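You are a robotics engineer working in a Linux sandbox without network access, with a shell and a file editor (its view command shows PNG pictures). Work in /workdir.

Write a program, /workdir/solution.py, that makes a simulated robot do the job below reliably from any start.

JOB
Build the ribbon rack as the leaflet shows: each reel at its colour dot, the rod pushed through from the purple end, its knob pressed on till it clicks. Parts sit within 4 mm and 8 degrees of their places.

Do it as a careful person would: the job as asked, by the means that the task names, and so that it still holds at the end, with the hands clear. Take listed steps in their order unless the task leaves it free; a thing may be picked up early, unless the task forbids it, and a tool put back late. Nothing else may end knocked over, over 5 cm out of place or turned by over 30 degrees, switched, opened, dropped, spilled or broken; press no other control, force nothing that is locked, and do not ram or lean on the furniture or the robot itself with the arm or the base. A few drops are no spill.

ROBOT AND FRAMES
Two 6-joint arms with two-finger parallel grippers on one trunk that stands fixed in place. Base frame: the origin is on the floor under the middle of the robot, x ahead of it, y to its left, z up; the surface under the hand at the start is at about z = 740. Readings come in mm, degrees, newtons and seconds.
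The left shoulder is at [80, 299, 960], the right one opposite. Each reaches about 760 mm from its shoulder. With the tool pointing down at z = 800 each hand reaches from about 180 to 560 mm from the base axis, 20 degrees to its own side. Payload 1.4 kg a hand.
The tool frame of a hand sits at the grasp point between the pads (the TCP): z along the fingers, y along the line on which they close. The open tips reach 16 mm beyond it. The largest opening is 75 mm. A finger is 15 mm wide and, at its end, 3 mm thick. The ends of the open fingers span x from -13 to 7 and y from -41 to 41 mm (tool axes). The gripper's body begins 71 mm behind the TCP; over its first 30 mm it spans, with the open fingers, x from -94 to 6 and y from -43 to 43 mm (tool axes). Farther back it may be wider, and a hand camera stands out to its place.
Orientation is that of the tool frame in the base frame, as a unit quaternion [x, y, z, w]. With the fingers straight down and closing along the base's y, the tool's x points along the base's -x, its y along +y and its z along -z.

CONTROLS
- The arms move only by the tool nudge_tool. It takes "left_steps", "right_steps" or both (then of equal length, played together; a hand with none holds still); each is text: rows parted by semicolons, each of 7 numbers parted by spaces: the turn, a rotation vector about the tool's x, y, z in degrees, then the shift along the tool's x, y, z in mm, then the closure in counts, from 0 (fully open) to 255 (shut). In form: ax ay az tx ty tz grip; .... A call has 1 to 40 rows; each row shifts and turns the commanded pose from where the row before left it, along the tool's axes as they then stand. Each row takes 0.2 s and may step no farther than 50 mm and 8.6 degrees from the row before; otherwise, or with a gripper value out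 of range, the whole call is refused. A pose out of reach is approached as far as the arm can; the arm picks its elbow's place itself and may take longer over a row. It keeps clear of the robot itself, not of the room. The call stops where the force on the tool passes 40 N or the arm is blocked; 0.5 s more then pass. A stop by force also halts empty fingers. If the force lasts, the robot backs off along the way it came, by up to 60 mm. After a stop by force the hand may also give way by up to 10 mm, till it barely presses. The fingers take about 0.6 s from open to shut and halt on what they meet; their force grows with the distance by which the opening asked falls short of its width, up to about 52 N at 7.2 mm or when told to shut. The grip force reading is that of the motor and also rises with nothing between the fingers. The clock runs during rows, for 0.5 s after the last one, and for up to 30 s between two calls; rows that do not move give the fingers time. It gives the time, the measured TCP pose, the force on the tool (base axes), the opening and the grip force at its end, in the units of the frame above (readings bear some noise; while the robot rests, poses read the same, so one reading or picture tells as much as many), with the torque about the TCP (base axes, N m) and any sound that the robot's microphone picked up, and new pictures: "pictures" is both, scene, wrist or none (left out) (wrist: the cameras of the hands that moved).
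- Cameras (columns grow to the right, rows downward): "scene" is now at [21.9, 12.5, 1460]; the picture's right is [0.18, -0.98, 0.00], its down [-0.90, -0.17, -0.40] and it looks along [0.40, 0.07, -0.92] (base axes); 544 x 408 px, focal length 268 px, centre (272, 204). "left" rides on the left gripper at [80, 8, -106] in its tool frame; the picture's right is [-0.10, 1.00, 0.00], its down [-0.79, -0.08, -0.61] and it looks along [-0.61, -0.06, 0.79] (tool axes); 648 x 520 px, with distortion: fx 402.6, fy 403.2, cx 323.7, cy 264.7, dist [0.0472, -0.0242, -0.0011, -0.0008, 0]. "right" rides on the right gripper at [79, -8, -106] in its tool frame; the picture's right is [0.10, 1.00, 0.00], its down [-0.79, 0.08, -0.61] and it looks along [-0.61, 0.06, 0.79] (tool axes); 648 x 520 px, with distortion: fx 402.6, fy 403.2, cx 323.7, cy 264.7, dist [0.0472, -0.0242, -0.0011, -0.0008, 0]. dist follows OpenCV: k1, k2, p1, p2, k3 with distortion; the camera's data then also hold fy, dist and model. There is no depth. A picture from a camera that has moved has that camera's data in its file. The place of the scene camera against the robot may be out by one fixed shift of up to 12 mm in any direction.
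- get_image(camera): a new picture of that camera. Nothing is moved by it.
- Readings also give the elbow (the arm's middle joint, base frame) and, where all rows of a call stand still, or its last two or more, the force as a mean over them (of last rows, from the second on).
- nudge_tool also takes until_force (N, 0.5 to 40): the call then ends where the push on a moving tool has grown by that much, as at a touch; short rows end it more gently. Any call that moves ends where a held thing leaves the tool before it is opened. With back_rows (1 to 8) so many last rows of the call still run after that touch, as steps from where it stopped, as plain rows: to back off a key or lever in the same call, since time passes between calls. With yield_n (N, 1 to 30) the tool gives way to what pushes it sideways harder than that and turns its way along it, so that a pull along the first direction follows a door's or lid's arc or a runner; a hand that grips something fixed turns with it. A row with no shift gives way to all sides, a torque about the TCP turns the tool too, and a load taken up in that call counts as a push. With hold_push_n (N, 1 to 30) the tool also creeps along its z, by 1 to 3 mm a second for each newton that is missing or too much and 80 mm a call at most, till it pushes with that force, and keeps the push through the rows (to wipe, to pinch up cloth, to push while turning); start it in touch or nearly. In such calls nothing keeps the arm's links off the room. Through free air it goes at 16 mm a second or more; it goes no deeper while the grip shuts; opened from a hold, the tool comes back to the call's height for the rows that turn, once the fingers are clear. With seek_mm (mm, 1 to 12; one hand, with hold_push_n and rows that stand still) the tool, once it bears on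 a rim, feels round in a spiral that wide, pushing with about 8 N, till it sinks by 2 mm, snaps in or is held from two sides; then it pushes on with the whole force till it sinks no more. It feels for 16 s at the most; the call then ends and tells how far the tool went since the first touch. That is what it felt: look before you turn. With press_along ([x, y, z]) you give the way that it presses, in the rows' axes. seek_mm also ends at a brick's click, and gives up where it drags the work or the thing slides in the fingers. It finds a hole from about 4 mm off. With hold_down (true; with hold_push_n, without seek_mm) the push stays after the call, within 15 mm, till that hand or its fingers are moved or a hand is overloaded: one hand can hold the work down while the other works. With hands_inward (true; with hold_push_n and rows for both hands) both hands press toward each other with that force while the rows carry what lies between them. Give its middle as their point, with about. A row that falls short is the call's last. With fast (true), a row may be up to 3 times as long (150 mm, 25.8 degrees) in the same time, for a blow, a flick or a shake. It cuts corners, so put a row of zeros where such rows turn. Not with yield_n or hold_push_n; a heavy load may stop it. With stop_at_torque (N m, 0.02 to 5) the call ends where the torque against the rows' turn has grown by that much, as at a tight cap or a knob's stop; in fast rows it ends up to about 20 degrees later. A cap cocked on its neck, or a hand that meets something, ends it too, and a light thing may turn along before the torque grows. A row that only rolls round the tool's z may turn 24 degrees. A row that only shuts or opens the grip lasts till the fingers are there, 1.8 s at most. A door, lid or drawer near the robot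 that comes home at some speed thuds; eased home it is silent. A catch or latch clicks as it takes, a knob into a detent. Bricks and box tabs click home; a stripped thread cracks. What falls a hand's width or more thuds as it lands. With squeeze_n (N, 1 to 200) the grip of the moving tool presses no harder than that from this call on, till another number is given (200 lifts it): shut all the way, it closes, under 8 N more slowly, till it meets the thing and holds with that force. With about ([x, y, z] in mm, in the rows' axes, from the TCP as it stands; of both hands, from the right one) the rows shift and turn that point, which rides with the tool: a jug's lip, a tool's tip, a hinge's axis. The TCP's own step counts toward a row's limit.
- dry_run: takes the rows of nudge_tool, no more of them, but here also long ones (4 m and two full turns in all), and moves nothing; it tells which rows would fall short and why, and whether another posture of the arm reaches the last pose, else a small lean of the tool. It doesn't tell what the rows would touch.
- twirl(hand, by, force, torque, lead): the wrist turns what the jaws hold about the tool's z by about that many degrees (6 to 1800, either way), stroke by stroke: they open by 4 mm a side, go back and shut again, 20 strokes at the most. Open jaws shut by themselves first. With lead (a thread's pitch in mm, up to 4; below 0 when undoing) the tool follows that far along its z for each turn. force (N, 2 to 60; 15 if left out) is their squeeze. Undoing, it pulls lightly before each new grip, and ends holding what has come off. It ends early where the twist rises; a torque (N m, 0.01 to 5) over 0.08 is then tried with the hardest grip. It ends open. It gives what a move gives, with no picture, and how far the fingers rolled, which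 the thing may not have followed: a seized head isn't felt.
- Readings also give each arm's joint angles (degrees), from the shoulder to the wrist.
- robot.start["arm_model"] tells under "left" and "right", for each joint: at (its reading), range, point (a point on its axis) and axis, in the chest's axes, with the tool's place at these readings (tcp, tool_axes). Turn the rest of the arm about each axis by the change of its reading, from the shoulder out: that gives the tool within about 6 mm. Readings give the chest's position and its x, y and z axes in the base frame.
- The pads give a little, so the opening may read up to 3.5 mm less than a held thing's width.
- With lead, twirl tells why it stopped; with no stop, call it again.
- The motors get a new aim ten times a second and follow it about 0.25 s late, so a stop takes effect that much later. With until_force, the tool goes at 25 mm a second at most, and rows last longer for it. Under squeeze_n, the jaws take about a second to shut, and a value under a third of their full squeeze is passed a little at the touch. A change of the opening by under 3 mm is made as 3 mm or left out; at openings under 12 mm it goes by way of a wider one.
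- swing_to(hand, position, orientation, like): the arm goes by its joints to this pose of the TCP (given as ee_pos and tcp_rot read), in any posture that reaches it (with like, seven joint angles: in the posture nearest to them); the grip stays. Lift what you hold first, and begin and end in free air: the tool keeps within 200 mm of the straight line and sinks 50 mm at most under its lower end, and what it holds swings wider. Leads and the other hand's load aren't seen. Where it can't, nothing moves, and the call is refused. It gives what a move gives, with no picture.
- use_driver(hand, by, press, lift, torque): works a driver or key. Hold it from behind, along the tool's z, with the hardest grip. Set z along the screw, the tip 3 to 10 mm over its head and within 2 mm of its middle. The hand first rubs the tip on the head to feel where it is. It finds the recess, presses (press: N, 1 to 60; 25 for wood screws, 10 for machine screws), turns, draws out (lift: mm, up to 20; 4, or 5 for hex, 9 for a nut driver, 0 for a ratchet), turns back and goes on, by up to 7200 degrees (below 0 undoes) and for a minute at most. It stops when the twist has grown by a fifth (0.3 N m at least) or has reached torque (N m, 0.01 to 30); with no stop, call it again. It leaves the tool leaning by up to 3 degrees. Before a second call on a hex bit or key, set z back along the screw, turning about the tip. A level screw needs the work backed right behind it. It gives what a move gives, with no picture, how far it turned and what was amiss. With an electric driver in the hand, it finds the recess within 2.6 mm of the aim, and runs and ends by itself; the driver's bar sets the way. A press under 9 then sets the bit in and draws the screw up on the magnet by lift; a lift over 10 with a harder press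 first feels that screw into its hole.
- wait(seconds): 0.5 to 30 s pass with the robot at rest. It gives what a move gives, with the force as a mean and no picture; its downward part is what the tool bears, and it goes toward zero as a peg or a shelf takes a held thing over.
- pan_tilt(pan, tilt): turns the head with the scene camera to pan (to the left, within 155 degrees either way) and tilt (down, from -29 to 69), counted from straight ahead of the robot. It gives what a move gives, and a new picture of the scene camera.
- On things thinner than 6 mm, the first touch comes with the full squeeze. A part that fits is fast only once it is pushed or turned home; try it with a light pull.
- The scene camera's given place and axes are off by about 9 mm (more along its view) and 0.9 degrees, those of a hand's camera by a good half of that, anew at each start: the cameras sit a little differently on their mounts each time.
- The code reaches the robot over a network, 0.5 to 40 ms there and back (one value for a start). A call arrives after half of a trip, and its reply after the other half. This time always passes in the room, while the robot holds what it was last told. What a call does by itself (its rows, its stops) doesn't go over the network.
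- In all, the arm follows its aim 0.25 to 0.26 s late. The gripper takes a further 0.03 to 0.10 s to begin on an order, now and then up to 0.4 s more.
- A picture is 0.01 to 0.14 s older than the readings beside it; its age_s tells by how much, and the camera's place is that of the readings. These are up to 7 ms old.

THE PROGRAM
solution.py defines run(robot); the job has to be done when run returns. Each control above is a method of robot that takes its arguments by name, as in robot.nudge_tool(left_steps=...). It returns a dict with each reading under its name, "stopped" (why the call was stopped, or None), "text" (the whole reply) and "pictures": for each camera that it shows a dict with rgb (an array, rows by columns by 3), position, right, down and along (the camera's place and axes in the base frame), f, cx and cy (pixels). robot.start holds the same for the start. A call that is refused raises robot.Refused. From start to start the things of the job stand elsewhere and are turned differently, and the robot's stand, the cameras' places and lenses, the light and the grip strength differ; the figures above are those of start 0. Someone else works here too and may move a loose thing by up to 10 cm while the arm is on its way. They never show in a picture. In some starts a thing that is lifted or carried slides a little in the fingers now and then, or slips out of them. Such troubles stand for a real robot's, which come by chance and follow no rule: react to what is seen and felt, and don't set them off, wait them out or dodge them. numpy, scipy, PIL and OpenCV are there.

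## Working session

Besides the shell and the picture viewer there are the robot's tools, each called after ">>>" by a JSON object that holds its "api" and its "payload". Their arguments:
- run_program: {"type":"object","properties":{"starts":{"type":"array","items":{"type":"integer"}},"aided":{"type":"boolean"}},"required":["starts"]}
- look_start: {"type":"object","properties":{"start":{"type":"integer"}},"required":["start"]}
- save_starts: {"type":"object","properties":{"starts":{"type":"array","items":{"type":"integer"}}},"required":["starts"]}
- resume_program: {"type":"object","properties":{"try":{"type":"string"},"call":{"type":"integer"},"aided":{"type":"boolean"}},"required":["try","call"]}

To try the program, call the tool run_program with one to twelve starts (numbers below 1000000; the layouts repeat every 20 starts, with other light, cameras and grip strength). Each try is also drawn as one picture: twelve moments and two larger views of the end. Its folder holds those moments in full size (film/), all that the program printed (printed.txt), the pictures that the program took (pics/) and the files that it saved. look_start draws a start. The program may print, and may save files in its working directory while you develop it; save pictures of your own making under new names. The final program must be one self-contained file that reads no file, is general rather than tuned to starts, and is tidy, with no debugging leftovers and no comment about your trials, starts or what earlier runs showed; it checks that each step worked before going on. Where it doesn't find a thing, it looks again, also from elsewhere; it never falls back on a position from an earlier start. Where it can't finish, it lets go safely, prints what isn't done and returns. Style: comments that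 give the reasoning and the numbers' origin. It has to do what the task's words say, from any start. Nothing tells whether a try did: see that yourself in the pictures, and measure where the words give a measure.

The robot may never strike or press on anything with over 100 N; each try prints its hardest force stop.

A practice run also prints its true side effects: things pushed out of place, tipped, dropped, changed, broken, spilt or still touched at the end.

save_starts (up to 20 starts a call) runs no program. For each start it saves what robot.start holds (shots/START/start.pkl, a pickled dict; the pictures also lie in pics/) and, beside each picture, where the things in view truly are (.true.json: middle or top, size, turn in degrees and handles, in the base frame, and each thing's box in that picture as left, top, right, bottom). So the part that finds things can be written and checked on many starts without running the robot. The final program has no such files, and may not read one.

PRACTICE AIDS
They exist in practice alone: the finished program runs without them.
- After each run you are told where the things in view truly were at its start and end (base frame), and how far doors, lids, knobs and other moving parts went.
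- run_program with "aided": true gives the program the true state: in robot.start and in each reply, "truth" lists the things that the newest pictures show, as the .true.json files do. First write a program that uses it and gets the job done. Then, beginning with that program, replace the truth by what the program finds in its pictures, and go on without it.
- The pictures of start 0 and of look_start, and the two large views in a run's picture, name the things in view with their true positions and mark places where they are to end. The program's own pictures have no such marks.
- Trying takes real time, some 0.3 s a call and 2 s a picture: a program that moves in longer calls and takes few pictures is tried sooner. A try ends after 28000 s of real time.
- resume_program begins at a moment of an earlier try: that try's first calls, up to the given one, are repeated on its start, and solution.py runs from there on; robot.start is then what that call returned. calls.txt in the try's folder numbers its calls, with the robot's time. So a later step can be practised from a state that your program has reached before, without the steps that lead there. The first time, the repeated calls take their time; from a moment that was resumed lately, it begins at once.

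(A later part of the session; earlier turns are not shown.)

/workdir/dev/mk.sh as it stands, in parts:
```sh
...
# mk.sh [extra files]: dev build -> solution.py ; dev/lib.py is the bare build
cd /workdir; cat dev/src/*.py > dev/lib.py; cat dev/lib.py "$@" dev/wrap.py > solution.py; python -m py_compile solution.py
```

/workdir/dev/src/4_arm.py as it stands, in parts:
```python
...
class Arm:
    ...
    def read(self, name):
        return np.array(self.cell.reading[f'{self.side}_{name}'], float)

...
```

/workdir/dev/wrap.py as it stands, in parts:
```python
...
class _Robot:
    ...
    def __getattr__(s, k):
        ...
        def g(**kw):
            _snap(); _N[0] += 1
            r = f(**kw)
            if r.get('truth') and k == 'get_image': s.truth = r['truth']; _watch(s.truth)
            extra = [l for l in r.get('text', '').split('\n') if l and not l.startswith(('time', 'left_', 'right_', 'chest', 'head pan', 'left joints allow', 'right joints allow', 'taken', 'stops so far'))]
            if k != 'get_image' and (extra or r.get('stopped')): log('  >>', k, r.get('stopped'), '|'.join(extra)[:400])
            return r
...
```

```bash
cd /workdir; cat dev/src/5_find.py dev/src/6_cell.py
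```

```text
# ---------------------------------------------------------------- finding things

def grown(mask, pixels):
    return cv2.dilate(mask, np.ones((2 * pixels + 1,) * 2, np.uint8))


def middle_of(mask):
    m = cv2.moments(mask)
    return np.array([m['m10'], m['m01']]) / max(m['m00'], 1)


def blobs(view, colours):
    """Patches of these colours. Each limit lies about midway between the colours that it parts;
    as (redness, yellowness) they are: mat (0, .15), pale wood (.25, .45), dark wood (.45, .3),
    red (1.6, -.1), yellow (.3, 2), green (-.95, .65), blue (-.45, -.75), purple (.7, -.9)."""
    rgb = cv2.GaussianBlur(view.rgb, (0, 0), .8)
    r, y = redness(rgb), yellowness(rgb)
    masks = {'red': (r > .7) & (abs(y) < .35), 'yellow': y > 1, 'green': (r < -.3) & (y > .15),
             'blue': (y < -.3) & (r < 0), 'purple': (y < -.35) & (r > .15),
             'wood': (woodiness(rgb) > .7) & (y > .12)}
    for colour in colours:
        mask = cv2.morphologyEx(masks[colour].astype(np.uint8), cv2.MORPH_OPEN, np.ones((3, 3), np.uint8))
        for contour in cv2.findContours(mask, cv2.RETR_EXTERNAL, cv2.CHAIN_APPROX_SIMPLE)[0]:
            if cv2.contourArea(contour) > 15:
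                yield colour, cv2.drawContours(np.zeros_like(mask), [contour], 0, 1, cv2.FILLED)


def lay_over(view, blob, kind, rest):
    """The part at rest in this way, set and turned to cover the blob best, and their overlap (0 to 1)."""
    middle, hulls = middle_of(blob), kind.seen(rest)[1]
    centre = np.vstack(hulls).mean(0)
    z = apply(rest, centre)[2]
    spot = view.at_height(middle, z)[0]

    def overlap(yaw):
        T = turn(yaw * Z) @ rest
        T = shift(spot - apply(T, centre)) @ T
        T = shift(spot - view.at_height(middle_of(view.paint(hulls, T)), z)[0]) @ T
        mask = view.paint(hulls, T)
        return cv2.countNonZero(mask & blob) / cv2.countNonZero(mask | blob), yaw, T

    yaws = range(0, 360, 20)
    if kind is ROD:       # so thin a thing overlaps only when it lies along the blob
        along = cv2.fitLine(cv2.findNonZero(blob), cv2.DIST_L2, 0, .01, .01)[:2, 0]
        way = view.at_height(middle + 9 * along, z)[0] - spot
        yaws = np.degrees(np.arctan2(-way[0], way[1])) + np.array([0, 180])
    _, yaw, _ = max(map(overlap, yaws))
    share, _, T = max(overlap(yaw + more) for more in range(-12, 13, 3))
    return share, Part(kind, T)


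def sightings(view, kinds):
    """For each blob that lies on the mat and shows as a whole, the parts that it may be, best first."""
    edge = grown(1 - view.free, 2)
    edge[[0, -1]] = edge[:, [0, -1]] = 1
    for colour, blob in blobs(view, {kind.colour.split()[-1] for kind in kinds}):
        around, inside = view.rgb[grown(blob, 9) > grown(blob, 4)], view.rgb[blob > 0]
        # The mat is greener than the leaflet, whose drawings look much like the parts.
        on_mat = np.mean((yellowness(around) - redness(around) > .1) & (redness(around) < .05)) > .35
        if len(inside) < 150 or (blob & edge).any() or not on_mat:
            continue
        shade = 'pale ' if np.median(yellowness(inside) - redness(inside)) > .04 else 'dark '
        laid = [lay_over(view, blob, kind, rest) for kind in kinds for rest in kind.rests
                if kind.colour in (colour, shade + colour)]
        parts = [part for share, part in sorted(laid, key=lambda each: -each[0]) if share > .6]
        if parts:
            yield parts


def at_rest(view, T, z):
    """A quarter pixel of blur passes for 3 mm of distance, so the height that a part rests at is
    surer than what its size tells: within 7 mm, T is slid to z along the line of sight."""
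    ray, rise = T[:3, 3] - view.pose[:3, 3], z - T[2, 3]
    return shift(ray * rise / ray[2]) @ T if abs(rise) < 7 else T


def make_out(views, kind, near):
    """The part of this kind that these close views show near a point, or None. Each guess is fitted
    in one view and then has to hold in all, but for the shift that the arm's own error explains."""
    guesses = [(view, part.pose) for view in views for parts in sightings(view, [kind]) for part in parts
               if norm(part.middle() - near) < 25]
    if kind is KNOB:      # its two ends differ too little for the blob to tell
        guesses += [(view, T @ turn(180 * Z)) for view, T in guesses]
    best, score = None, .55
    for view, rest in guesses:
        shape = kind.seen(rest)[0]
        spin = .01 if kind.round else 2
        T = Fit([(view, shape)], rest, (4, 4, 4, 1, spin, 6), (6, 3, 2)).pose
        fits = [Fit([(other, shape)], T, (2, 2, 2, .5, spin / 4, 1), (6, 3, 2)) for other in views]
        share = sum(fit.count for fit in fits) / max(30, sum(fit.shown for fit in fits))
        log('    guess', kind.name, round(share, 2), [fit.count for fit in fits], six(T))
        if share > score:
            poses = [at_rest(other, fit.pose, rest[2, 3]) for other, fit in zip(views, fits)]
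            best, score = Part(kind, between(poses[0], poses[-1], .5)), share
    return best


def bases_from_dots(view):
    """Rough poses of the base, one for each row of dots in the right order and at the right pitch."""
    dots = []
    for colour, blob in blobs(view, DOT_Y):
        uv = middle_of(blob)
        p, du, dv = view.at_height(uv + np.array([[0, 0], [1, 0], [0, 1]]), BOARD_Z + BASE_HEIGHT)
        if 50 < blob.sum() * abs(np.cross(du - p, dv - p)[2]) < 300:     # a dot covers 150 mm2
            dots.append((DOT_Y[colour], uv, p))
    rows = {}
    for y1, _, p1 in dots:
        for y2, _, p2 in dots:
            if y2 < y1 and abs(norm(p1 - p2) / (y1 - y2) - 1) < .25:
                way = (p1 - p2) / (y1 - y2)
                row = tuple(i for i, (y, _, p) in enumerate(dots) if norm(p2 + way * (y - y2) - p) < 6)
                rows[row] = frame(np.array([np.cross(unit(way), Z), unit(way), Z]).T, p2 - way * y2)
    for row in sorted(rows, key=len, reverse=True)[:3]:
        T = rows[row] @ shift(-DOT_X * X)
        P, uv = [[DOT_X, dots[i][0], 0] for i in row], [dots[i][1] for i in row]
        x = least_squares(lambda x: np.r_[(view.project(T @ twist(x), P) - uv).ravel(),
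                                          x / [15, 15, 15, 2, 2, 5]], np.zeros(6), loss='soft_l1').x
        yield T @ twist(x)


def bare_base(view):
    """The pose of the empty base, wherever it is in the view, or None."""
    for guess in bases_from_dots(view):
        fit = Fit([(view, base_shape)], guess, (20, 20, 20, 5, 5, 5), (20, 12, 6, 3, 2))
        if fit.share > .6 and fit.count > 150 and fit.pose[2, 2] > .96:
            return fit.pose
    return None

# ---------------------------------------------------------------- the work cell

END_ON = (3, 1, 2, .5, .5, 1)     # the base's spread from beyond an end, where y can hardly be seen


class Cell:
    """Both arms, and what is known of the things before them."""

    def __init__(self, robot):
        self.robot, self.reading = robot, dict(robot.start)
        self.arms = self.left, self.right = Arm(self, 'left'), Arm(self, 'right')
        self.base = None             # the rack's base, where it was last seen
        self.built = []              # parts on the rack, with their poses in the base's frame
        self.loose = []              # parts that were seen lying about
        self.lost_at = np.zeros(3)   # where a search begins
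        self.clicked = False

    def note(self, reply):
        self.reading.update(reply)
        self.clicked |= 'click' in reply['text'] or 'snap' in reply['text']
        return reply

    def other(self, arm):
        return self.left if arm is self.right else self.right

    def nearer(self, point):
        return self.left if point[1] > 0 else self.right

    def play(self, aims, pressing=False):
        """Plays the joint aims of one or both arms."""
        for i in range(0, max(map(len, aims.values())), 40):
            some = {arm: path[i:i + 40] for arm, path in aims.items()}
            before = {arm: arm.motors() for arm in some}
            steps = {f'{arm.side}_steps': arm.rows(path) for arm, path in some.items()}
            try:
                reply = self.note(self.robot.nudge_tool(**steps, pictures='none'))
            except self.robot.Refused as refusal:
                raise Trouble(str(refusal))
            short = re.search(r'out of reach.*?row (\d+)', reply['text'])
            for arm, path in some.items():
                last_run = ([arm.aim] + path)[int(short[1]) - 1] if short else None
                arm.played(before[arm], path, not (reply['stopped'] or short), pressing)
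                if short and pressing and not reply['stopped']:     # unlike a stop, that leaves the push on
                    arm.aim = last_run
            if reply['stopped'] or short:
                raise Trouble(reply['stopped']) if reply['stopped'] else OutOfReach(arm)

    def allows(self, aims):
        """Whether the robot would play these aims; it keeps its arms off itself and each other."""
        steps = {f'{arm.side}_steps': arm.rows(path[::-1 - len(path) // 40][::-1]) for arm, path in aims.items()}
        return 'short' not in self.robot.dry_run(**steps)['text']

    # -- getting about

    def clear_height(self):
        """16 mm over all that stands on the board: the arms may sag by 10 mm on their way."""
        reels = any(part.kind.round for part in self.built)
        return BOARD_Z + 16 + (BASE_HEIGHT + 54 if reels else 58)

    def raised(self, arm, T):
        return shift(0, 0, max(0, self.clear_height() - arm.lowest(T))) @ T

    def aloft(self, arm, T):
        """T at a clear height; far out, the arm gets so high only with the hand pitched forward."""
        poses = [self.raised(arm, shift(T[:3, 3]) @ turn(-pitch * Y) @ frame(T[:3, :3])) for pitch in range(0, 25, 5)]
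        return next((pose for pose in poses if arm.room(pose) > 2), poses[0])

    def rise(self, arm):
        if arm.lowest(arm.pose()) < self.clear_height() - 3:
            arm.move(self.aloft(arm, arm.pose()), step=15)

    def travel(self, arm, T):
        """Up, across and down to T. Close to the robot, the way has to bow forward round the shoulder."""
        self.rise(arm)
        up, over = arm.pose(), self.aloft(arm, T)
        for bow in 0, 40, 90:
            way = [self.aloft(arm, shift(4 * s * (1 - s) * bow * X) @ between(up, over, s)) for s in (.25, .5, .75, 1)]
            if self.allows({arm: arm.lead(arm.plan(way, 30))}):
                break
        else:
            raise OutOfReach(arm)
        arm.move(*way)
        if norm(gap(over, T)) > 3:
            arm.move(T, step=12)

    def let_go(self, arm, spare):
        """Opens by spare on either side, once the hand no longer presses."""
        arm.relax()
        kind, arm.part = arm.part.kind, None
        arm.set_opening(kind.width + 2 * spare)

    def step_back(self, arm):
        """Lets go of the rod's head or the knob, and draws off from that end of the rack."""
        self.let_go(arm, 6)
        arm.move(shift(0, 10 * arm.sign, 30) @ arm.pose(), step=8)
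        arm.set_opening(75)

    def park(self, arm):
        """Beside its own shoulder, where the other arm has the whole board to itself."""
        if arm.part in self.built:
            self.step_back(arm)
        T = shift(270, 400 * arm.sign, 940) @ hand_down()
        if norm(gap(T, arm.pose())) > 30:
            self.travel(arm, T)

    def make_room(self, arm, point):
        """Parks the other arm, unless that holds the rod and stays 250 mm from the point."""
        other = self.other(arm)
        holds_rod = other.part is not None and other.part.kind is ROD
        if not holds_rod or other.part in self.built and abs(point[1] - other.pose()[1, 3]) < 250:
            self.park(other)

    def least_pitch(self, arm, poses, most, room=5):
        """The least pitch, forward before backward, at which the arm reaches all of poses(pitch), or None."""
        for pitch in *range(0, most + 1, 5), -5, -10, -15, -20:
            if all(arm.room(T) > room for T in poses(pitch)):
                return pitch
        return None

    def view_from(self, arm, target, yaw, lean, distance, below=23.):
        """Looks at the target, turned by yaw towards the arm's own side; None if it can't get there."""
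        def pose(pitch):
            aspect = hand_down(-arm.sign * yaw, lean, pitch)
            return self.raised(arm, arm.viewpoint(target, aspect, distance, below))
        pitch = self.least_pitch(arm, lambda pitch: [pose(pitch)], 45, 8)
        if pitch is None:
            return None
        try:
            self.travel(arm, pose(pitch))
        except OutOfReach:
            return None
        return arm.look()

    # -- the base as the common reference

    def get_ready(self):
        for arm in self.arms:
            if arm.find_mount(self.robot.start['pictures'][arm.side]) < .5:
                raise Trouble(f'the {arm.side} camera does not make out its fingers')
        T = self.search_base(self.left, bare_base)
        self.base = shift(T[0, 3], T[1, 3], BOARD_Z + BASE_HEIGHT) @ turn(angles(T)[2] * Z)
        for arm in self.arms:
            self.calibrate(arm)
        self.recentre()

    def search_base(self, arm, finder):
        """The spots lie half a view apart and cover what both arms reach."""
        spots = [np.array([x, y, BOARD_Z]) for y in (0, 220, -220) for x in (370, 520, 230)]
        for spot in spots if self.base is None else [self.base[:3, 3]] + spots:
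            self.make_room(arm, spot + 150 * arm.sign * Y)
            view = self.view_from(arm, spot, 0 if self.base is None else 50, 0, 380)
            T = view and finder(view)
            if T is not None:
                return T
        raise Trouble('the base is nowhere to be seen')

    def calibrate(self, arm):
        """Looks at the base from all sides that the arm will work from."""
        self.park(self.other(arm))
        sights = []
        for yaw, lean, y, distance in ((10, 15, 0, 360), (-15, 25, 30, 270), (45, 5, -30, 300), (85, 20, 0, 280),
                                       (75, 40, 30, 390), (30, 30, 20, 240), (0, 5, -40, 230)):
            view = self.view_from(arm, apply(self.base, -arm.sign * y * Y), yaw, lean, distance)
            seen = view and bare_base(view)
            if seen is not None:
                sights.append((arm.q(), self.base @ inv(seen) @ arm.pose()))
                miss = arm.learn(sights)
        if len(sights) < 4:
            raise Trouble(f'the {arm.side} camera does not make out the base')
        log('cal', len(sights), abs(miss[:-9]).reshape(-1, 6).max(1), arm.offsets, arm.moved)

    def recentre(self):
        """So far the frame is that of the first rough sight of the base. The shoulders stand within
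        a few millimetres of where the model has them, which sets it right."""
        told = np.array([arm.points[0] for arm in self.arms]) * [1, 1, 0]
        seen = told + [arm.moved * [1, 1, 0] for arm in self.arms]
        yaw = np.degrees(np.cross(unit(seen[0] - seen[1]), unit(told[0] - told[1]))[2])
        change = shift(told.mean(0)) @ turn(yaw * Z) @ shift(-seen.mean(0))
        self.base = change @ self.base
        for arm in self.arms:
            arm.offsets = arm.offsets + np.eye(6)[0] * yaw * arm.axes[0, 2]
            arm.moved = apply(change, arm.points[0] + arm.moved) - arm.points[0]

    def base_in(self, view, spread=(5, 5, 3, .6, .6, 1.5)):
        """The base's pose as this view has it, or None. Seen from beyond an end, the rack hides
        most of its base, and the end plate there helps out."""
        view = view.without([apply(arm.pose(), hull) for arm in self.arms for hull in arm.load()])
        hidden = [hull for part in self.built for hull in part.hulls()]
        near = [(view, placed(END_PLATE.in_slot, part.pose)) for part in self.built
                if part.kind is END_PLATE and view.eye(self.base)[1] / part.pose[1, 3] > 1.8]

        def fit(prior):
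            T = prior
            for reaches in (10, 5), (3, 2):
                last = Fit([(view.without(hidden, T), base_shape)] + near, T, spread, reaches, prior)
                T = last.pose
            return last

        best = fit(self.base)
        if best.share < .8:
            whole = [(view.without(hidden, self.base), base_shape)] + near
            guesses = best_shift(whole, self.base, (16, 1), (16, 1), (0, 1)), *bases_from_dots(view)
            best = max([best] + [fit(T) for T in guesses], key=lambda f: f.count)
        log('   base', six(inv(self.base) @ best.pose), best.count, round(best.share, 2))
        # A steeply pitched camera has only the far edge and an end in view; then nearly all has to fit.
        return best.pose if best.count > 12 and best.share > (.55 if best.count > 30 else .8) else None

    def see_base(self, arm, *spread):
        """Takes the base from this hand's camera, so that what is left of the arm's error drops out."""
        view = arm.look()
        base = self.base_in(view, *spread)
        if base is None or norm(gap(base, self.base)) > 15:
            raise Trouble('the base is not where it was')
        self.base = base
        return view

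    # -- the loose parts

    def survey(self, spot):
        """Notes the parts around a spot, from a height that shows 180 x 500 mm below the fingers."""
        arm = self.nearer(spot)
        self.make_room(arm, spot)
        view = self.view_from(arm, spot, 0, 0, 345, 18)
        for part, *_ in sightings(view, KINDS) if view else ():
            log('  saw', part.kind.name, six(inv(self.base) @ part.pose))
            self.loose = [old for old in self.loose if norm(old.middle() - part.middle()) > 20] + [part]

    def inspect(self, arm, part):
        """The part as two close views from different sides have it, or None if it isn't there."""
        self.make_room(arm, part.middle())
        rack = [apply(self.base, hull) for built in self.built for hull in built.hulls()]
        clear, hidden = [], []
        for yaw in 75, 0, 40, -30:
            view = len(clear) < 2 and self.view_from(arm, part.middle(), yaw, 8, 330 if part.kind is ROD else 240, 21)
            if view:
                shown = view.without(rack).shows(view.project(np.eye(4), np.vstack(part.hulls())))
                (clear if shown.mean() > .9 else hidden).append(view)
        return make_out(clear or hidden, part.kind, part.middle())

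    def find(self, kind, arm=None):
        """A loose part of this kind; of several the nearest, as the hand's camera has to pass over it
        to get at the others. If it is not where it was seen, the board is searched, and once more
        from other spots, as fingers or neighbours may have hidden it."""
        spots = []
        for xs, ys in ((-50, 90), (-240, 0, 240)), ((-120, 20, 140), (-320, -120, 120, 320)):
            spots += sorted((apply(self.base, [x, y, -BASE_HEIGHT]) for x in xs for y in ys),
                            key=lambda spot: norm(spot - self.lost_at))
        for spot in [None] + spots:
            if spot is not None:
                self.survey(spot)
            for seen in sorted((p for p in self.loose if p.kind is kind), key=lambda p: p.pose[0, 3]):
                self.loose.remove(seen)
                self.lost_at = seen.middle()
                part = self.inspect(arm or self.nearer(seen.middle()), seen)
                if part is not None:
                    log('found', kind.name, six(inv(self.base) @ part.pose))
                    return part
        raise Trouble(f'the {kind.name} is nowhere to be seen')
```

```bash
cd /workdir; sed -n 1,300p dev/src/7_job.py
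```

```text
# ---------------------------------------------------------------- the job

LEAN = 35            # for rod and knob: the fingers' sloping edge then stands clear of the end plates
ROD_HOME = -4.2      # the rod's middle along the rack when its head is at the end plate
STUB_TIP = 104
ROD_GRIP = -98.5
SLOT_ORDER = 0, 5, 1, 2, 3, 4


def slot_pose(slot):
    return shift(AXIS_X, SLOT_Y[slot], 0)


def rolled(T):
    """A round part's pose, rolled about its axis so that its z is up."""
    y = T[:3, 1]
    x = unit(np.cross(y, Z))
    return frame(np.array([x, y, np.cross(x, y)]).T, T[:3, 3])


def facing_left(T):
    """Plates and reels are the same on both faces."""
    return T if T[1, 1] > 0 else T @ turn(180 * Z)


class Job(Cell):

    # -- taking hold

    def place(self, part):
        return self.base @ part.pose if part in self.built else part.pose

    def holder(self):
        return next((arm for arm in self.arms if arm.part is not None), None)

    def pitch_for(self, arm, poses, most, room=5):
        pitch = self.least_pitch(arm, poses, most, room)
        if pitch is None:
            raise OutOfReach(arm)
        return pitch

    def refine(self, arm, part):
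        """Looks at a part from just over it, where the arm's error is that of the grasp."""
        sights, fits = [(arm.look(), part.kind.seen(part.pose)[0])], []
        spread = 5, 5, 3, .3, .01 if part.kind.round else .5, 3
        for yaw in 0, -5, 5:
            if not any(fit.share > .85 for fit in fits):
                guess = best_shift(sights, part.pose @ turn(yaw * Z), (8, .8), (8, .8), (6, 2))
                fits.append(Fit(sights, guess, spread, (6, 3, 2), part.pose))
        fit = max(fits, key=lambda fit: fit.count)
        log('  refine', part.kind.name, six(inv(part.pose) @ fit.pose), fit.count, round(fit.share, 2))
        if fit.share < .5 or fit.count < 20:
            raise Trouble(f'the {part.kind.name} is not where it was')
        part.pose = fit.pose

    def grip(self, arm, part, grasp, spare):
        """Goes down around the part and shuts. grasp is the tool's pose in the part's frame."""
        kind, pose = part.kind, self.place(part)
        T = pose @ grasp
        arm.move(shift(0, 0, 24) @ T, step=15)
        arm.settle(shift(0, 0, 24) @ T, within=(1.5, 3, 1.5), tries=2)
        arm.move(T, step=8)
        for _ in range(4):
            arm.settle(T, within=(1.2, 1.2, 1.5), tries=10)
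            if abs(gap(T, arm.pose())[2]) > 2.5:
                raise Trouble(f'the fingers do not get down around the {kind.name}')
            arm.set_opening(0)
            if arm.width() < kind.width + 2:
                break
            log('  wide', arm.width(), six(inv(pose) @ arm.pose()), arm.read('wrist_force'))
            arm.set_opening(kind.width + 2 * spare)     # they have met the rails that it lies between
            T = shift(0, 0, 1.5) @ T
        # Shut, the fingers have the part midway between them and square to them.
        off, across = six(grasp @ inv(arm.pose()) @ pose), grasp[:3, 1]
        log('  took', kind.name, arm.width(), off)
        arm.part = part
        arm.grip = inv(grasp) @ shift(off[:3] - across * (off[:3] @ across)) @ turn(across * (off[3:] @ across))
        if not arm.holds():
            raise Trouble(f'the fingers did not get the {kind.name}')

    def take(self, arm, part, grasp, spare, aside):
        """Picks a part up. The fingers open by spare on either side; from aside the camera sees past them."""
        self.make_room(arm, self.place(part)[:3, 3])
        arm.set_opening(part.kind.width + 2 * spare)
        self.travel(arm, self.place(part) @ shift(aside) @ grasp)
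        if part in self.built:
            self.see_base(arm)
        else:
            self.refine(arm, part)
        self.grip(arm, part, grasp, spare)
        if part in self.built:
            self.built.remove(part)
            part.pose = self.base @ part.pose
        arm.move(shift(0, 0, 20) @ arm.pose(), step=5)

    def check_grip(self, arm, views, pivot):
        """Finds the part in the fingers. It can only have slid along them or turned between them."""
        kind, T = arm.part.kind, arm.pose() @ arm.grip
        sights = [(view, kind.shape) for view in views]
        closing = abs(arm.grip[1, :3]).argmax()
        free = [axis for axis in range(3) if axis != closing]
        spin = 0 if kind.round and closing == 1 else 1
        E = np.eye(3)
        poses = np.array([T @ shift(pivot + a * E[free[0]] + b * E[free[1]]) @ turn(c * E[closing]) @ shift(-pivot)
                          for a, b, c in grid((7, 1), (7, 1), (15 * spin, 3) if kind is not ROD else (4, .25))])
        spread = np.full(6, .2)
        spread[free], spread[3 + closing] = 5, 5 if spin else .01
        if kind is ROD:
            spread[[2, 5]] = 2, .7
        if kind in (ROD, KNOB):
            spread[1] = .7
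        at = shift(pivot)
        about = [(view, placed(shape, inv(at))) for view, shape in sights]
        stayed = Fit(about, T @ at, np.minimum(spread, 1.5), (4, 3, 2))
        slid = Fit(about, best_of(sights, T, poses) @ at, spread, (4, 3, 2), T @ at)
        fit = slid if slid.count > 1.1 * stayed.count else stayed
        log('  grip', kind.name, six(inv(T @ at) @ fit.pose), fit.count, round(fit.share, 2), 'SLID' if fit is slid else '', stayed.count)
        if fit.share < .4:
            raise Trouble(f'the {kind.name} is not to be made out in the fingers')
        arm.grip = inv(arm.pose()) @ fit.pose @ inv(at)

    def on_rack(self, arm, goal):
        """The held part's pose against its goal on the rack."""
        return gap(inv(self.base) @ arm.pose() @ arm.grip, goal)

    # -- plates and reels

    def lower_in(self, arm, goal, entry, tip, tries):
        """Lowers the held part to its goal on the rack; entry mm above it, it may catch on a rim.
        Friction holds a tip where it lands, and the wrist is too soft to drag it along. So the
        part is tapped down by the shoulder alone, which leaves the other joints where they were
        set, and is lifted and aimed anew until it sinks in. True if it has."""
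        point, rim_at = apply(arm.grip, tip), entry

        def tool(*p):
            return self.base @ shift(p) @ goal @ inv(arm.grip)

        def height():
            return self.on_rack(arm, goal)[2] - rim_at

        def stroke(mm):
            arm.turn_joints(np.eye(6)[SHOULDER] * mm / sink[2], 3, mm < 0)

        def come_down():
            """Straight down from over the rails, which stand 9 mm high beside the slots."""
            arm.move(tool(0, 0, entry + 16), step=8)
            self.see_base(arm)
            arm.settle(tool(0, 0, entry + 14), point, within=(1.5, 3, 1.5), tries=3)
            arm.move(tool(0, 0, entry + 5), step=4)

        self.travel(arm, tool(0, 0, entry + 16))
        come_down()
        for dx, dy in tries:
            self.see_base(arm)
            sink = arm.jacobian(point)[:3, SHOULDER]
            way = sink / sink[2]
            aimed = arm.settle(shift(4.5 * way) @ tool(dx, dy, rim_at), point, unit(way), (.5, 1.8, (1.3, 1.3, .8)), 12)
            before = self.on_rack(arm, goal)
            if height() > 7.5 and arm.read('wrist_force')[2] > 2.5:
                log('  stuck', before, arm.read('wrist_force'))
                come_down()
                continue
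            stroke(-9 - height())
            if height() > -4 and arm.read('wrist_force')[2] < 3:
                stroke(-12)
            log('  tap', aimed, (dx, dy), before[:3] - [0, 0, rim_at] - way * (before[2] - rim_at), before[2:] - [entry, 0, 0, 0], '->', self.on_rack(arm, goal)[:3] - [0, 0, entry], arm.read('wrist_force'))
            if height() > -2:
                rim_at = (rim_at + entry + np.clip(height() + rim_at - entry + 1, -1, 3)) / 2
                stroke(4 - height())
                continue
            for extra, slack in (6, 3.5), (14, 5.5):
                x, y = self.on_rack(arm, goal)[:2]
                arm.move(tool(x / 2, y / 2, -extra), step=4, pressing=True)
                self.see_base(arm)
                log('  home', self.on_rack(arm, goal), arm.read('wrist_force'))
                if self.on_rack(arm, goal)[2] < slack:
                    return True
            arm.move(shift(0, 0, 5 - height()) @ arm.pose(), step=4)
        arm.move(shift(0, 0, 16) @ arm.pose(), step=4)
        return False

    def shows(self, view, part):
        """Whether a view has this part at its place on the rack."""
        base = view and self.base_in(view)
        if base is None:
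            return False
        fit = Fit([(view, part.kind.seen(part.pose)[0])], base @ part.pose, (1.5, 2, 2, 1.5, .5, 1.5), (4, 3, 2))
        log('  left', part.kind.name, gap(inv(base) @ fit.pose, part.pose), fit.count, round(fit.share, 2))
        return fit.share > .3 and norm(gap(inv(base) @ fit.pose, part.pose)[:3]) < 4

    def check_built(self, arm, part):
        """A part that has been let go has to show at its place, from here or else from two other sides."""
        target = self.place(part)[:3, 3]
        if not (self.shows(arm.look(), part)
                or any(self.shows(self.view_from(arm, target, yaw, 10, 260), part) for yaw in (0, 50))):
            self.built.remove(part)
            self.lost_at = target
            raise Trouble(f'the {part.kind.name} has not stayed in its place')

    def leave(self, arm, goal, spare):
        part = arm.part
        part.pose = goal
        self.built.append(part)
        self.let_go(arm, spare)
        arm.move(shift(0, 0, 32) @ arm.pose(), step=10)
        arm.set_opening(75)
        self.check_built(arm, part)

    def free_slots(self, kind, arm):
        """Empty slots for this kind of plate, the nearest to the arm first."""
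        slots = [slot for slot in ((0, 5) if kind is END_PLATE else (1, 2, 3, 4)) if not self.in_slot(slot)]
        return slots[::arm.sign]

    def in_slot(self, slot):
        return next((part for part in self.built if np.allclose(part.pose, slot_pose(slot))), None)

    def take_plate(self, kind, slot):
        """Takes a plate by its faces, pitched no more than reach needs, with 4 degrees to spare should it
        turn in the fingers. If that is over 25 degrees, it is taken for a nearer slot instead."""
        waiting = [part for part in map(self.in_slot, SLOT_ORDER[SLOT_ORDER.index(slot):]) if part]
        part = waiting[0] if waiting else self.find(kind)
        source = self.place(part)
        if waiting:
            arm = self.nearer((self.base @ slot_pose(slot))[:3, 3])
            options = [(arm, slot, 40), (self.other(arm), slot, 40)]
        else:
            if not kind.stands(source):
                raise Trouble(f'the {kind.name} has fallen over')
            arm, source = self.nearer(source[:3, 3]), facing_left(source)
            options = [(arm, slot, 25), (arm, self.free_slots(kind, arm)[0], 40)]
            part.pose = source
        for arm, target, most in options:
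            pitch = self.least_pitch(arm, lambda pitch: [
                shift(0, 0, up) @ T @ shift(0, 0, 32) @ hand_down(pitch=p) for up in (0, 72)
                for T, p in ((source, pitch), (self.base @ slot_pose(target), pitch - 4))], most)
            if pitch is not None:
                log('PLATE', slot, target, arm.side, pitch)
                self.take(arm, part, shift(0, 0, 32) @ hand_down(pitch=pitch), 12, (0, 25, 45))
                return arm
        raise Trouble(f'the {kind.name} is out of reach')

    def set_plate(self, arm, slot):
        """Sets the held plate in its slot or, if this arm doesn't reach that, in one where it waits for the other."""
        other, kind = self.other(arm), arm.part.kind
        for reach in (.6, 1, 1.5):
            # Edge-on, the hand's own camera can't tell how far forward the plate sits; the other one can.
            spot = self.base @ shift(-30, 118 * arm.sign, 45)
            self.park(other)
            self.travel(arm, spot @ inv(arm.grip))
            side = self.view_from(other, spot[:3, 3], 85, 22, 380, 33)
            own = self.see_base(arm)
            base = side and self.base_in(side)
            if base is None:
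                raise Trouble(f'the {other.side} camera does not make out the base')
            side.pose = self.base @ inv(base) @ side.pose
            self.check_grip(arm, [own, side], AXIS_Z * Z)
            self.park(other)
            goals = [slot_pose(s) for s in [slot] + self.free_slots(kind, arm)]
            goal = max(goals, key=lambda goal: min(5, *(
                arm.room(self.base @ shift(0, 0, up) @ goal @ inv(arm.grip)) for up in (0, 72))))
            tries = reach * np.array([(0, 0), (0, 0), (-1, 0), (1, 0), (0, .5), (0, -.5)])
            if self.lower_in(arm, goal, TAB, -TAB * Z, tries):
                return self.leave(arm, goal, 6)
        raise Trouble(f'the {kind.name} does not go in')

    def fit_plate(self, slot):
        for _ in range(4):
            if self.in_slot(slot):
                return
            self.set_plate(self.holder() or self.take_plate(DIVIDER if 0 < slot < 5 else END_PLATE, slot), slot)
        raise Trouble('neither arm reaches the slot')

    def fit_reel(self, colour):
        """A reel is taken by its faces, 13 mm over its middle; about its axis the hand may stand at any pitch."""
        grasp = shift(0, 0, 29) @ hand_down()

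        def pitched(T):
            return T @ turn(-Y * self.pitch_for(
                arm, lambda pitch: [shift(0, 0, up) @ T @ turn(-pitch * Y) @ grasp for up in (0, 62)], 45))

        log('REEL', colour)
        arm = self.holder()
        if arm is None:
            part = self.find(REELS[colour])
            if abs(part.pose[2, 1]) > .5:
                raise Trouble(f'the {colour} reel has fallen over')
            arm = self.nearer(part.pose[:3, 3])
            part.pose = pitched(rolled(facing_left(part.pose)))
            self.take(arm, part, grasp, 8, (0, -20 * arm.sign, 45))
        goal = inv(self.base) @ pitched(self.base @ shift(AXIS_X, DOT_Y[colour], 27))
        self.travel(arm, self.aloft(arm, self.base @ goal @ grasp))
        self.check_grip(arm, [arm.look()], np.zeros(3))
        if not self.lower_in(arm, goal, 38, np.zeros(3), [(0, 0), (0, -1), (0, 1), (0, 0), (0, -2), (0, 2)]):
            raise Trouble(f'the {colour} reel does not go in')
        self.leave(arm, goal, 3)

    # -- rod and knob

    def take_round(self, arm, kind, y):
        """Takes rod or knob across its axis at y, with the camera behind it and the fingers clear of the board."""
```

```bash
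cd /workdir; sed -n 300,560p dev/src/7_job.py
```

```text
        """Takes rod or knob across its axis at y, with the camera behind it and the fingers clear of the board."""
        part, aspect = self.find(kind, arm), hand_down(-90 * arm.sign, LEAN)
        if abs(part.pose[2, 1]) > .5:
            raise Trouble(f'the {kind.name} stands on end')
        level = rolled(part.pose)
        pitch = self.pitch_for(arm, lambda pitch: [
            shift(0, 0, up) @ level @ turn(-pitch * Y) @ shift(0, y, 8) @ aspect for up in (0, 60)], 45, 2)
        part.pose = level @ turn(-pitch * Y)
        lowest = apply(part.pose @ shift(0, y, 0) @ aspect, np.vstack(hand_hulls(22)))[:, 2].min()
        axis = apply(part.pose, y * Y)[2]
        depth = 5.3 if axis < BOARD_Z + 14.5 else 9     # on the board, the tips have to stay over its rails
        up = np.clip((axis - depth - lowest) / np.cos(np.radians(pitch)), 8, 14)
        log('  pitch', pitch, 'up', up)
        self.take(arm, part, shift(0, y, up) @ aspect, 5, (0, 10 * arm.sign, 35))

    def axis_goal(self, arm, y, travel):
        """The pose on the rack's axis at y, rolled so that the arm reaches it and travel mm before."""
        def goal(pitch):
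            return shift(AXIS_X, y, AXIS_Z) @ turn(-pitch * Y)
        return goal(self.pitch_for(arm, lambda pitch: [
            self.base @ shift(0, arm.sign * back, 0) @ goal(pitch) @ inv(arm.grip) for back in (0, travel)], 45, 10))

    def thread_rod(self):
        arm, other = self.right, self.left
        log('ROD')
        if arm.part is None:
            self.take_round(arm, ROD, ROD_GRIP)
        self.park(other)
        goal = self.axis_goal(arm, ROD_HOME, 215)
        entry = SLOT_Y[5] - 6 - STUB_TIP - ROD_HOME

        def tool(y, x=0, z=0):
            return self.base @ shift(x, y, z) @ goal @ inv(arm.grip)

        def depth():
            return self.on_rack(arm, goal)[1]

        self.travel(arm, tool(entry - 30))
        self.check_grip(arm, [arm.look()], -93 * Y)
        arm.way_out = tool(entry - 20)
        point = apply(arm.grip, STUB_TIP * Y)
        for dx, dz in [(0, 0), (0, 0), (0, 1.5), (0, -1.5), (1.5, 0), (-1.5, 0)] * 2:
            for _ in range(2):
                self.see_base(arm, END_ON)
                arm.settle(tool(entry - 10, dx, dz), point, self.base[:3, 1], (.6, 2, .7), 8)
            log('  aimed', six(inv(self.base @ shift(0, entry, 0) @ goal @ shift(0, STUB_TIP, 0)) @ arm.pose() @ arm.grip @ shift(0, STUB_TIP, 0)))
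            for y in 3, 16:
                arm.steer(tool(entry + y, dx, dz), point, self.base[:3, 1], (.6, 2, 1.5), 3, True)
                log('  in', self.on_rack(arm, goal) - [0, entry, 0, 0, 0, 0], arm.read('wrist_force'))
            self.see_base(arm, END_ON)
            if depth() > entry + 10:
                break
            arm.move(tool(entry - 14), step=5)
        else:
            raise Trouble('the rod does not go in')
        self.view_from(other, apply(self.base, [0, 40, 20]), 60, 10, 330, 30)
        aside = np.array([0, 0, .5])
        for _ in range(16):
            was = depth()
            arm.move(tool(min(was + (30 if was < -70 else 20), 5), aside[0], aside[2]), step=6, pressing=True)
            base = self.base_in(arm.look(), (3, 3, 2, .5, .5, 1))
            if base is not None and norm(gap(base, self.base)) < 8:     # near the end, the hand hides the base
                self.base = base
            force = arm.read('wrist_force') @ self.base[:3, :3]
            log('  rod', self.on_rack(arm, goal), force, aside)
            # The holes guide the rod, so the hand gives way to them: 3 N stand for about 1 mm.
            aside = np.clip(.7 * aside + .3 * (force - np.clip(force, -1, 1)), -3, 3)
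            if depth() > -6:
                if (self.find_stub(other) or 0) > ROD_HOME + STUB_TIP - 3:
                    break
            if depth() < was + 4 and depth() > -100:
                self.reseat(arm)
        else:
            raise Trouble('the rod does not go through')
        self.reseat(arm)
        tip = self.find_stub(other) or ROD_HOME + STUB_TIP
        self.see_base(other)
        arm.way_out, arm.part.pose = None, shift(0, tip - STUB_TIP - ROD_HOME, 0) @ goal
        arm.grip = inv(arm.pose()) @ self.base @ arm.part.pose
        self.built.append(arm.part)

    def find_stub(self, arm):
        """How far along the rack the rod's thin end stands beyond the red end plate; None if it doesn't show."""
        def tip(eye):
            P, *rest = ROD.shape(eye)
            return tuple(column[P[:, 1] > STUB_TIP - 6] for column in (P, *rest))

        view = arm.look()
        base = self.base_in(view)
        if base is None:
            return None
        home = base @ shift(AXIS_X, ROD_HOME, AXIS_Z - .5)
        guess = best_of([(view, tip)], home, np.array([home @ shift(x, y - 3, 0) for x, y in grid((1.5, .5), (6, .5))]))
        fit = Fit([(view, tip)], guess, (1, 4, .3, .01, .01, .01), (2, 2))
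        log('  stub', six(inv(home) @ fit.pose), fit.count, fit.share)
        return apply(inv(base) @ fit.pose, STUB_TIP * Y)[1] if fit.share > .6 else None

    def reseat(self, arm):
        """Lets the rod drop into its holes and takes it again as it lies."""
        arm.relax()
        arm.set_opening(ROD.width + 8)
        arm.set_opening(0)

    def squeeze(self, goal, doubt):
        """Both hands press towards each other along the rod, harder step by step, until it clicks.
        The wrists would bend by over 10 degrees under that force, so each motor is aimed ahead by
        what its share of the load costs it, and by what it has still given way."""
        way, knob_arm = self.base[:3, 1], self.left
        rest = {arm: arm.q() for arm in self.arms}
        extra = {arm: np.zeros(6) for arm in self.arms}
        for force in range(2, 26, 2):
            aims, gone = {}, {arm: gap(arm.pose(), arm.pose(rest[arm]))[:3] @ way for arm in self.arms}
            for arm in self.arms:
                J = arm.jacobian(arm.grip[:3, 3])
                along = np.linalg.solve(J, np.r_[way, 0, 0, 0])
                held = rest[arm] + along * (gone[arm] - gone[self.other(arm)]) / 2
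                extra[arm] += .5 * (held - arm.q())
                lead = np.degrees(J[:3].T @ way) / 1000 * -arm.sign * force / STIFFNESS
                aim = held + arm.band[:, 0] + lead + extra[arm]
                aims[arm] = [arm.aim + (aim - arm.aim) * s for s in (1 / 3, 2 / 3, 1, 1)]
            if force > 14 and not self.allows(aims):      # so far ahead, the two hands' aims would meet
                break
            self.play(aims, True)
            apart = self.on_rack(knob_arm, goal)[1] - self.rod_off_home()
            log('  press', force, round(apart, 1), *[x for a in self.arms for x in (a.read('wrist_force'), gap(a.pose(), a.pose(rest[a])))])
            if self.clicked:
                break
            if force == 4:
                # By now the hands read 5 mm past home if the rod's end has found the hole, and
                # 7 mm short of it if it bears on the rim, where a harder push would skid off.
                if apart > 1 + doubt:
                    break
                knob = knob_arm.pose(rest[knob_arm]) @ knob_arm.grip
                straight = shift(knob[:3, 3]) @ turn(np.degrees(np.cross(knob[:3, 1], way))) @ frame(knob[:3, :3])
                rest[knob_arm] = knob_arm.solve(straight @ inv(knob_arm.grip), rest[knob_arm])[0]
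        eased = {arm: arm.lead([arm.q()])[0] for arm in self.arms}
        n = int(max(abs(arm.aim - eased[arm]).max() for arm in self.arms) / 1.5) + 1
        self.play({arm: [arm.aim + (eased[arm] - arm.aim) * (i + 1) / n for i in range(n)] for arm in self.arms}, True)

    def rod_off_home(self):
        """The held rod may give way along its holes, and the knob's goal with it."""
        arm = self.right
        return (inv(self.base) @ arm.pose() @ arm.grip)[1, 3] - ROD_HOME if arm.part else 0

    def hold_rod(self, rod):
        """Takes the threaded rod's head again, to back it against the knob."""
        arm, grasp = self.right, shift(0, ROD_GRIP, 8) @ hand_down(90, LEAN)
        arm.set_opening(ROD.width + 10)
        self.travel(arm, self.place(rod) @ shift(0, -25, 35) @ grasp)
        self.see_base(arm, END_ON)
        self.grip(arm, rod, grasp, 5)

    def press_knob(self):
        arm, back = self.left, self.right
        log('KNOB')
        rod = next(part for part in self.built if part.kind is ROD)
        if arm.part is None:
            self.take_round(arm, KNOB, 3)
        goal = self.axis_goal(arm, ROD_HOME + STUB_TIP, 45)

        def tool(y, x=0, z=0):
            return self.base @ shift(x, y + self.rod_off_home(), z - .5) @ goal @ inv(arm.grip)

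        self.travel(arm, max(tool(45, -75), tool(45, 75), key=arm.room))    # dark wood shows best against the mat
        self.check_grip(arm, [arm.look()], np.zeros(3))
        self.travel(arm, tool(40))
        if back.part is None:
            self.hold_rod(rod)
        self.see_base(arm, END_ON)
        point = apply(arm.grip, -11 * Y)
        arm.way_out, self.clicked = tool(25), False
        # The hole takes the rod's end from 2 mm off; after two tries in the middle they go round it.
        for n, (dx, dz) in enumerate([(0, 0), (0, 0), (0, 2.5), (0, -2.5), (2, 1.2), (-2, -1.2), (-2, 1.2), (2, -1.2)]):
            arm.move(tool(11 + 8, dx, dz), step=5)
            for _ in range(2):
                self.see_base(arm, END_ON)
                arm.settle(tool(11 + 6, dx, dz), point, self.base[:3, 1], (.5, 2, .9), 8)
            log('  aimed', self.on_rack(arm, goal), self.on_rack(back, rod.pose))
            for y in 9, 3:
                arm.steer(tool(y, dx, dz), point, self.base[:3, 1], (.5, 2, 1.), 2, True)
                log('  touched', self.on_rack(arm, goal), arm.read('wrist_force'), back.read('wrist_force'))
            self.squeeze(goal, n / 2)
            if self.clicked:
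                break
            arm.move(shift(8 * self.base[:3, 1]) @ arm.pose(), step=4)
        else:
            raise Trouble('the knob does not click')
        log('  eased', self.on_rack(arm, goal), self.on_rack(back, rod.pose))
        knob = arm.part
        arm.way_out, knob.pose = None, goal
        self.built.append(knob)
        self.park(back)
        self.step_back(arm)
        self.check_built(arm, knob)
        self.park(arm)

    # -- the whole job

    def recover(self):
        """Gets both hands clear after a trouble, keeps what they still hold, and finds the base anew."""
        self.note(self.robot.wait(seconds=1))
        for arm in self.arms:
            if arm.part is not None and not arm.holds():
                self.lost_at, arm.part = arm.pose()[:3, 3], None
            if arm.way_out is not None:
                way_out, arm.way_out = arm.way_out, None
                arm.move(way_out, step=5)
            if arm.part is None:
                arm.set_opening(min(75, arm.width() + 8))
            if arm.part not in self.built:
                self.rise(arm)
            if arm.part is None:
                arm.set_opening(75)
        busy = self.right.part is not None and self.right.part.kind is not ROD
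        self.base = self.search_base(self.right if busy else self.left, self.base_in)

    def attempt(self, step, *args):
        count = len(self.built)
        for tries_left in range(4, -1, -1):
            try:
                if tries_left < 4:
                    self.recover()
                if len(self.built) == count or step == self.fit_plate:
                    step(*args)
                return
            except Trouble as trouble:
                log('TROUBLE', trouble)
                if not tries_left:
                    raise

    def give_up(self):
        """Sets down what the hands hold, where it was taken, and clears them."""
        for arm in self.arms:
            try:
                if arm.way_out is not None:
                    arm.move(arm.way_out, step=5)
                if arm.holds() and arm.part not in self.built:
                    self.park(self.other(arm))
                    self.travel(arm, shift(0, 0, 2) @ arm.part.pose @ inv(arm.grip))
                    self.let_go(arm, 5)
                self.park(arm)
            except Trouble as trouble:
                print(f'The {arm.side} hand could not be cleared: {trouble}.')


def run(robot):
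    job = Job(robot)
    steps = [(f'the plate in slot {slot + 1}', job.fit_plate, slot) for slot in SLOT_ORDER]
    steps += [(f'the {colour} reel', job.fit_reel, colour) for colour in reversed(DOT_Y)]
    steps += [('the rod', job.thread_rod), ('the knob', job.press_knob)]
    try:
        job.get_ready()
        while steps:
            job.attempt(*steps[0][1:])
            steps.pop(0)
    except Trouble as trouble:
        job.give_up()
        print(f'Stopped: {trouble}. Not done:', ', '.join(step[0] for step in steps))
    else:
        print('The rack is built.')
```

```bash
cd /workdir; cat dev/lg.sh; ls runs | tail -12; python - <<'E'
import re
s=open('dev/wrap.py').read()
s=s.replace("if k != 'get_image' and (extra or r.get('stopped')): log","if k == 'dry_run' and 'short' not in r.get('text', ''): return r\n            if k != 'get_image' and (extra or r.get('stopped')): log")
open('dev/wrap.py','w').write(s)
E
for d in runs/024_*; do echo $d; grep -h "TROUBLE\|wide\|stuck\|moving" $d/log.txt $d/*/log.txt 2>/dev/null | cut -c1-150 | head -5; done
```

```text
#!/bin/bash
# lg.sh run-glob pattern cols [from to]: compact log
for d in /workdir/runs/$1*; do echo "== $(basename $d)"; grep -E "${2:-.}" $d/log.txt | grep -v "None stops so far: [0-9]*$" | awk -v a=${4:-0} -v b=${5:-99999} '{n=substr($1,2)+0; if(n>=a&&n<=b)print}' | cut -c1-${3:-220} | sed 's/  */ /g; s/\[ /[/g; s/ \]/]/g; s/np.float64//g'; done
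022_start44
022_start45
022_start52
023_start52
024_start60
024_start62
024_start63
024_start66
024_start69
024_start71
024_start72
024_start77
runs/024_start60
runs/024_start62
runs/024_start63
runs/024_start66
runs/024_start69
runs/024_start71
runs/024_start72
runs/024_start77
```

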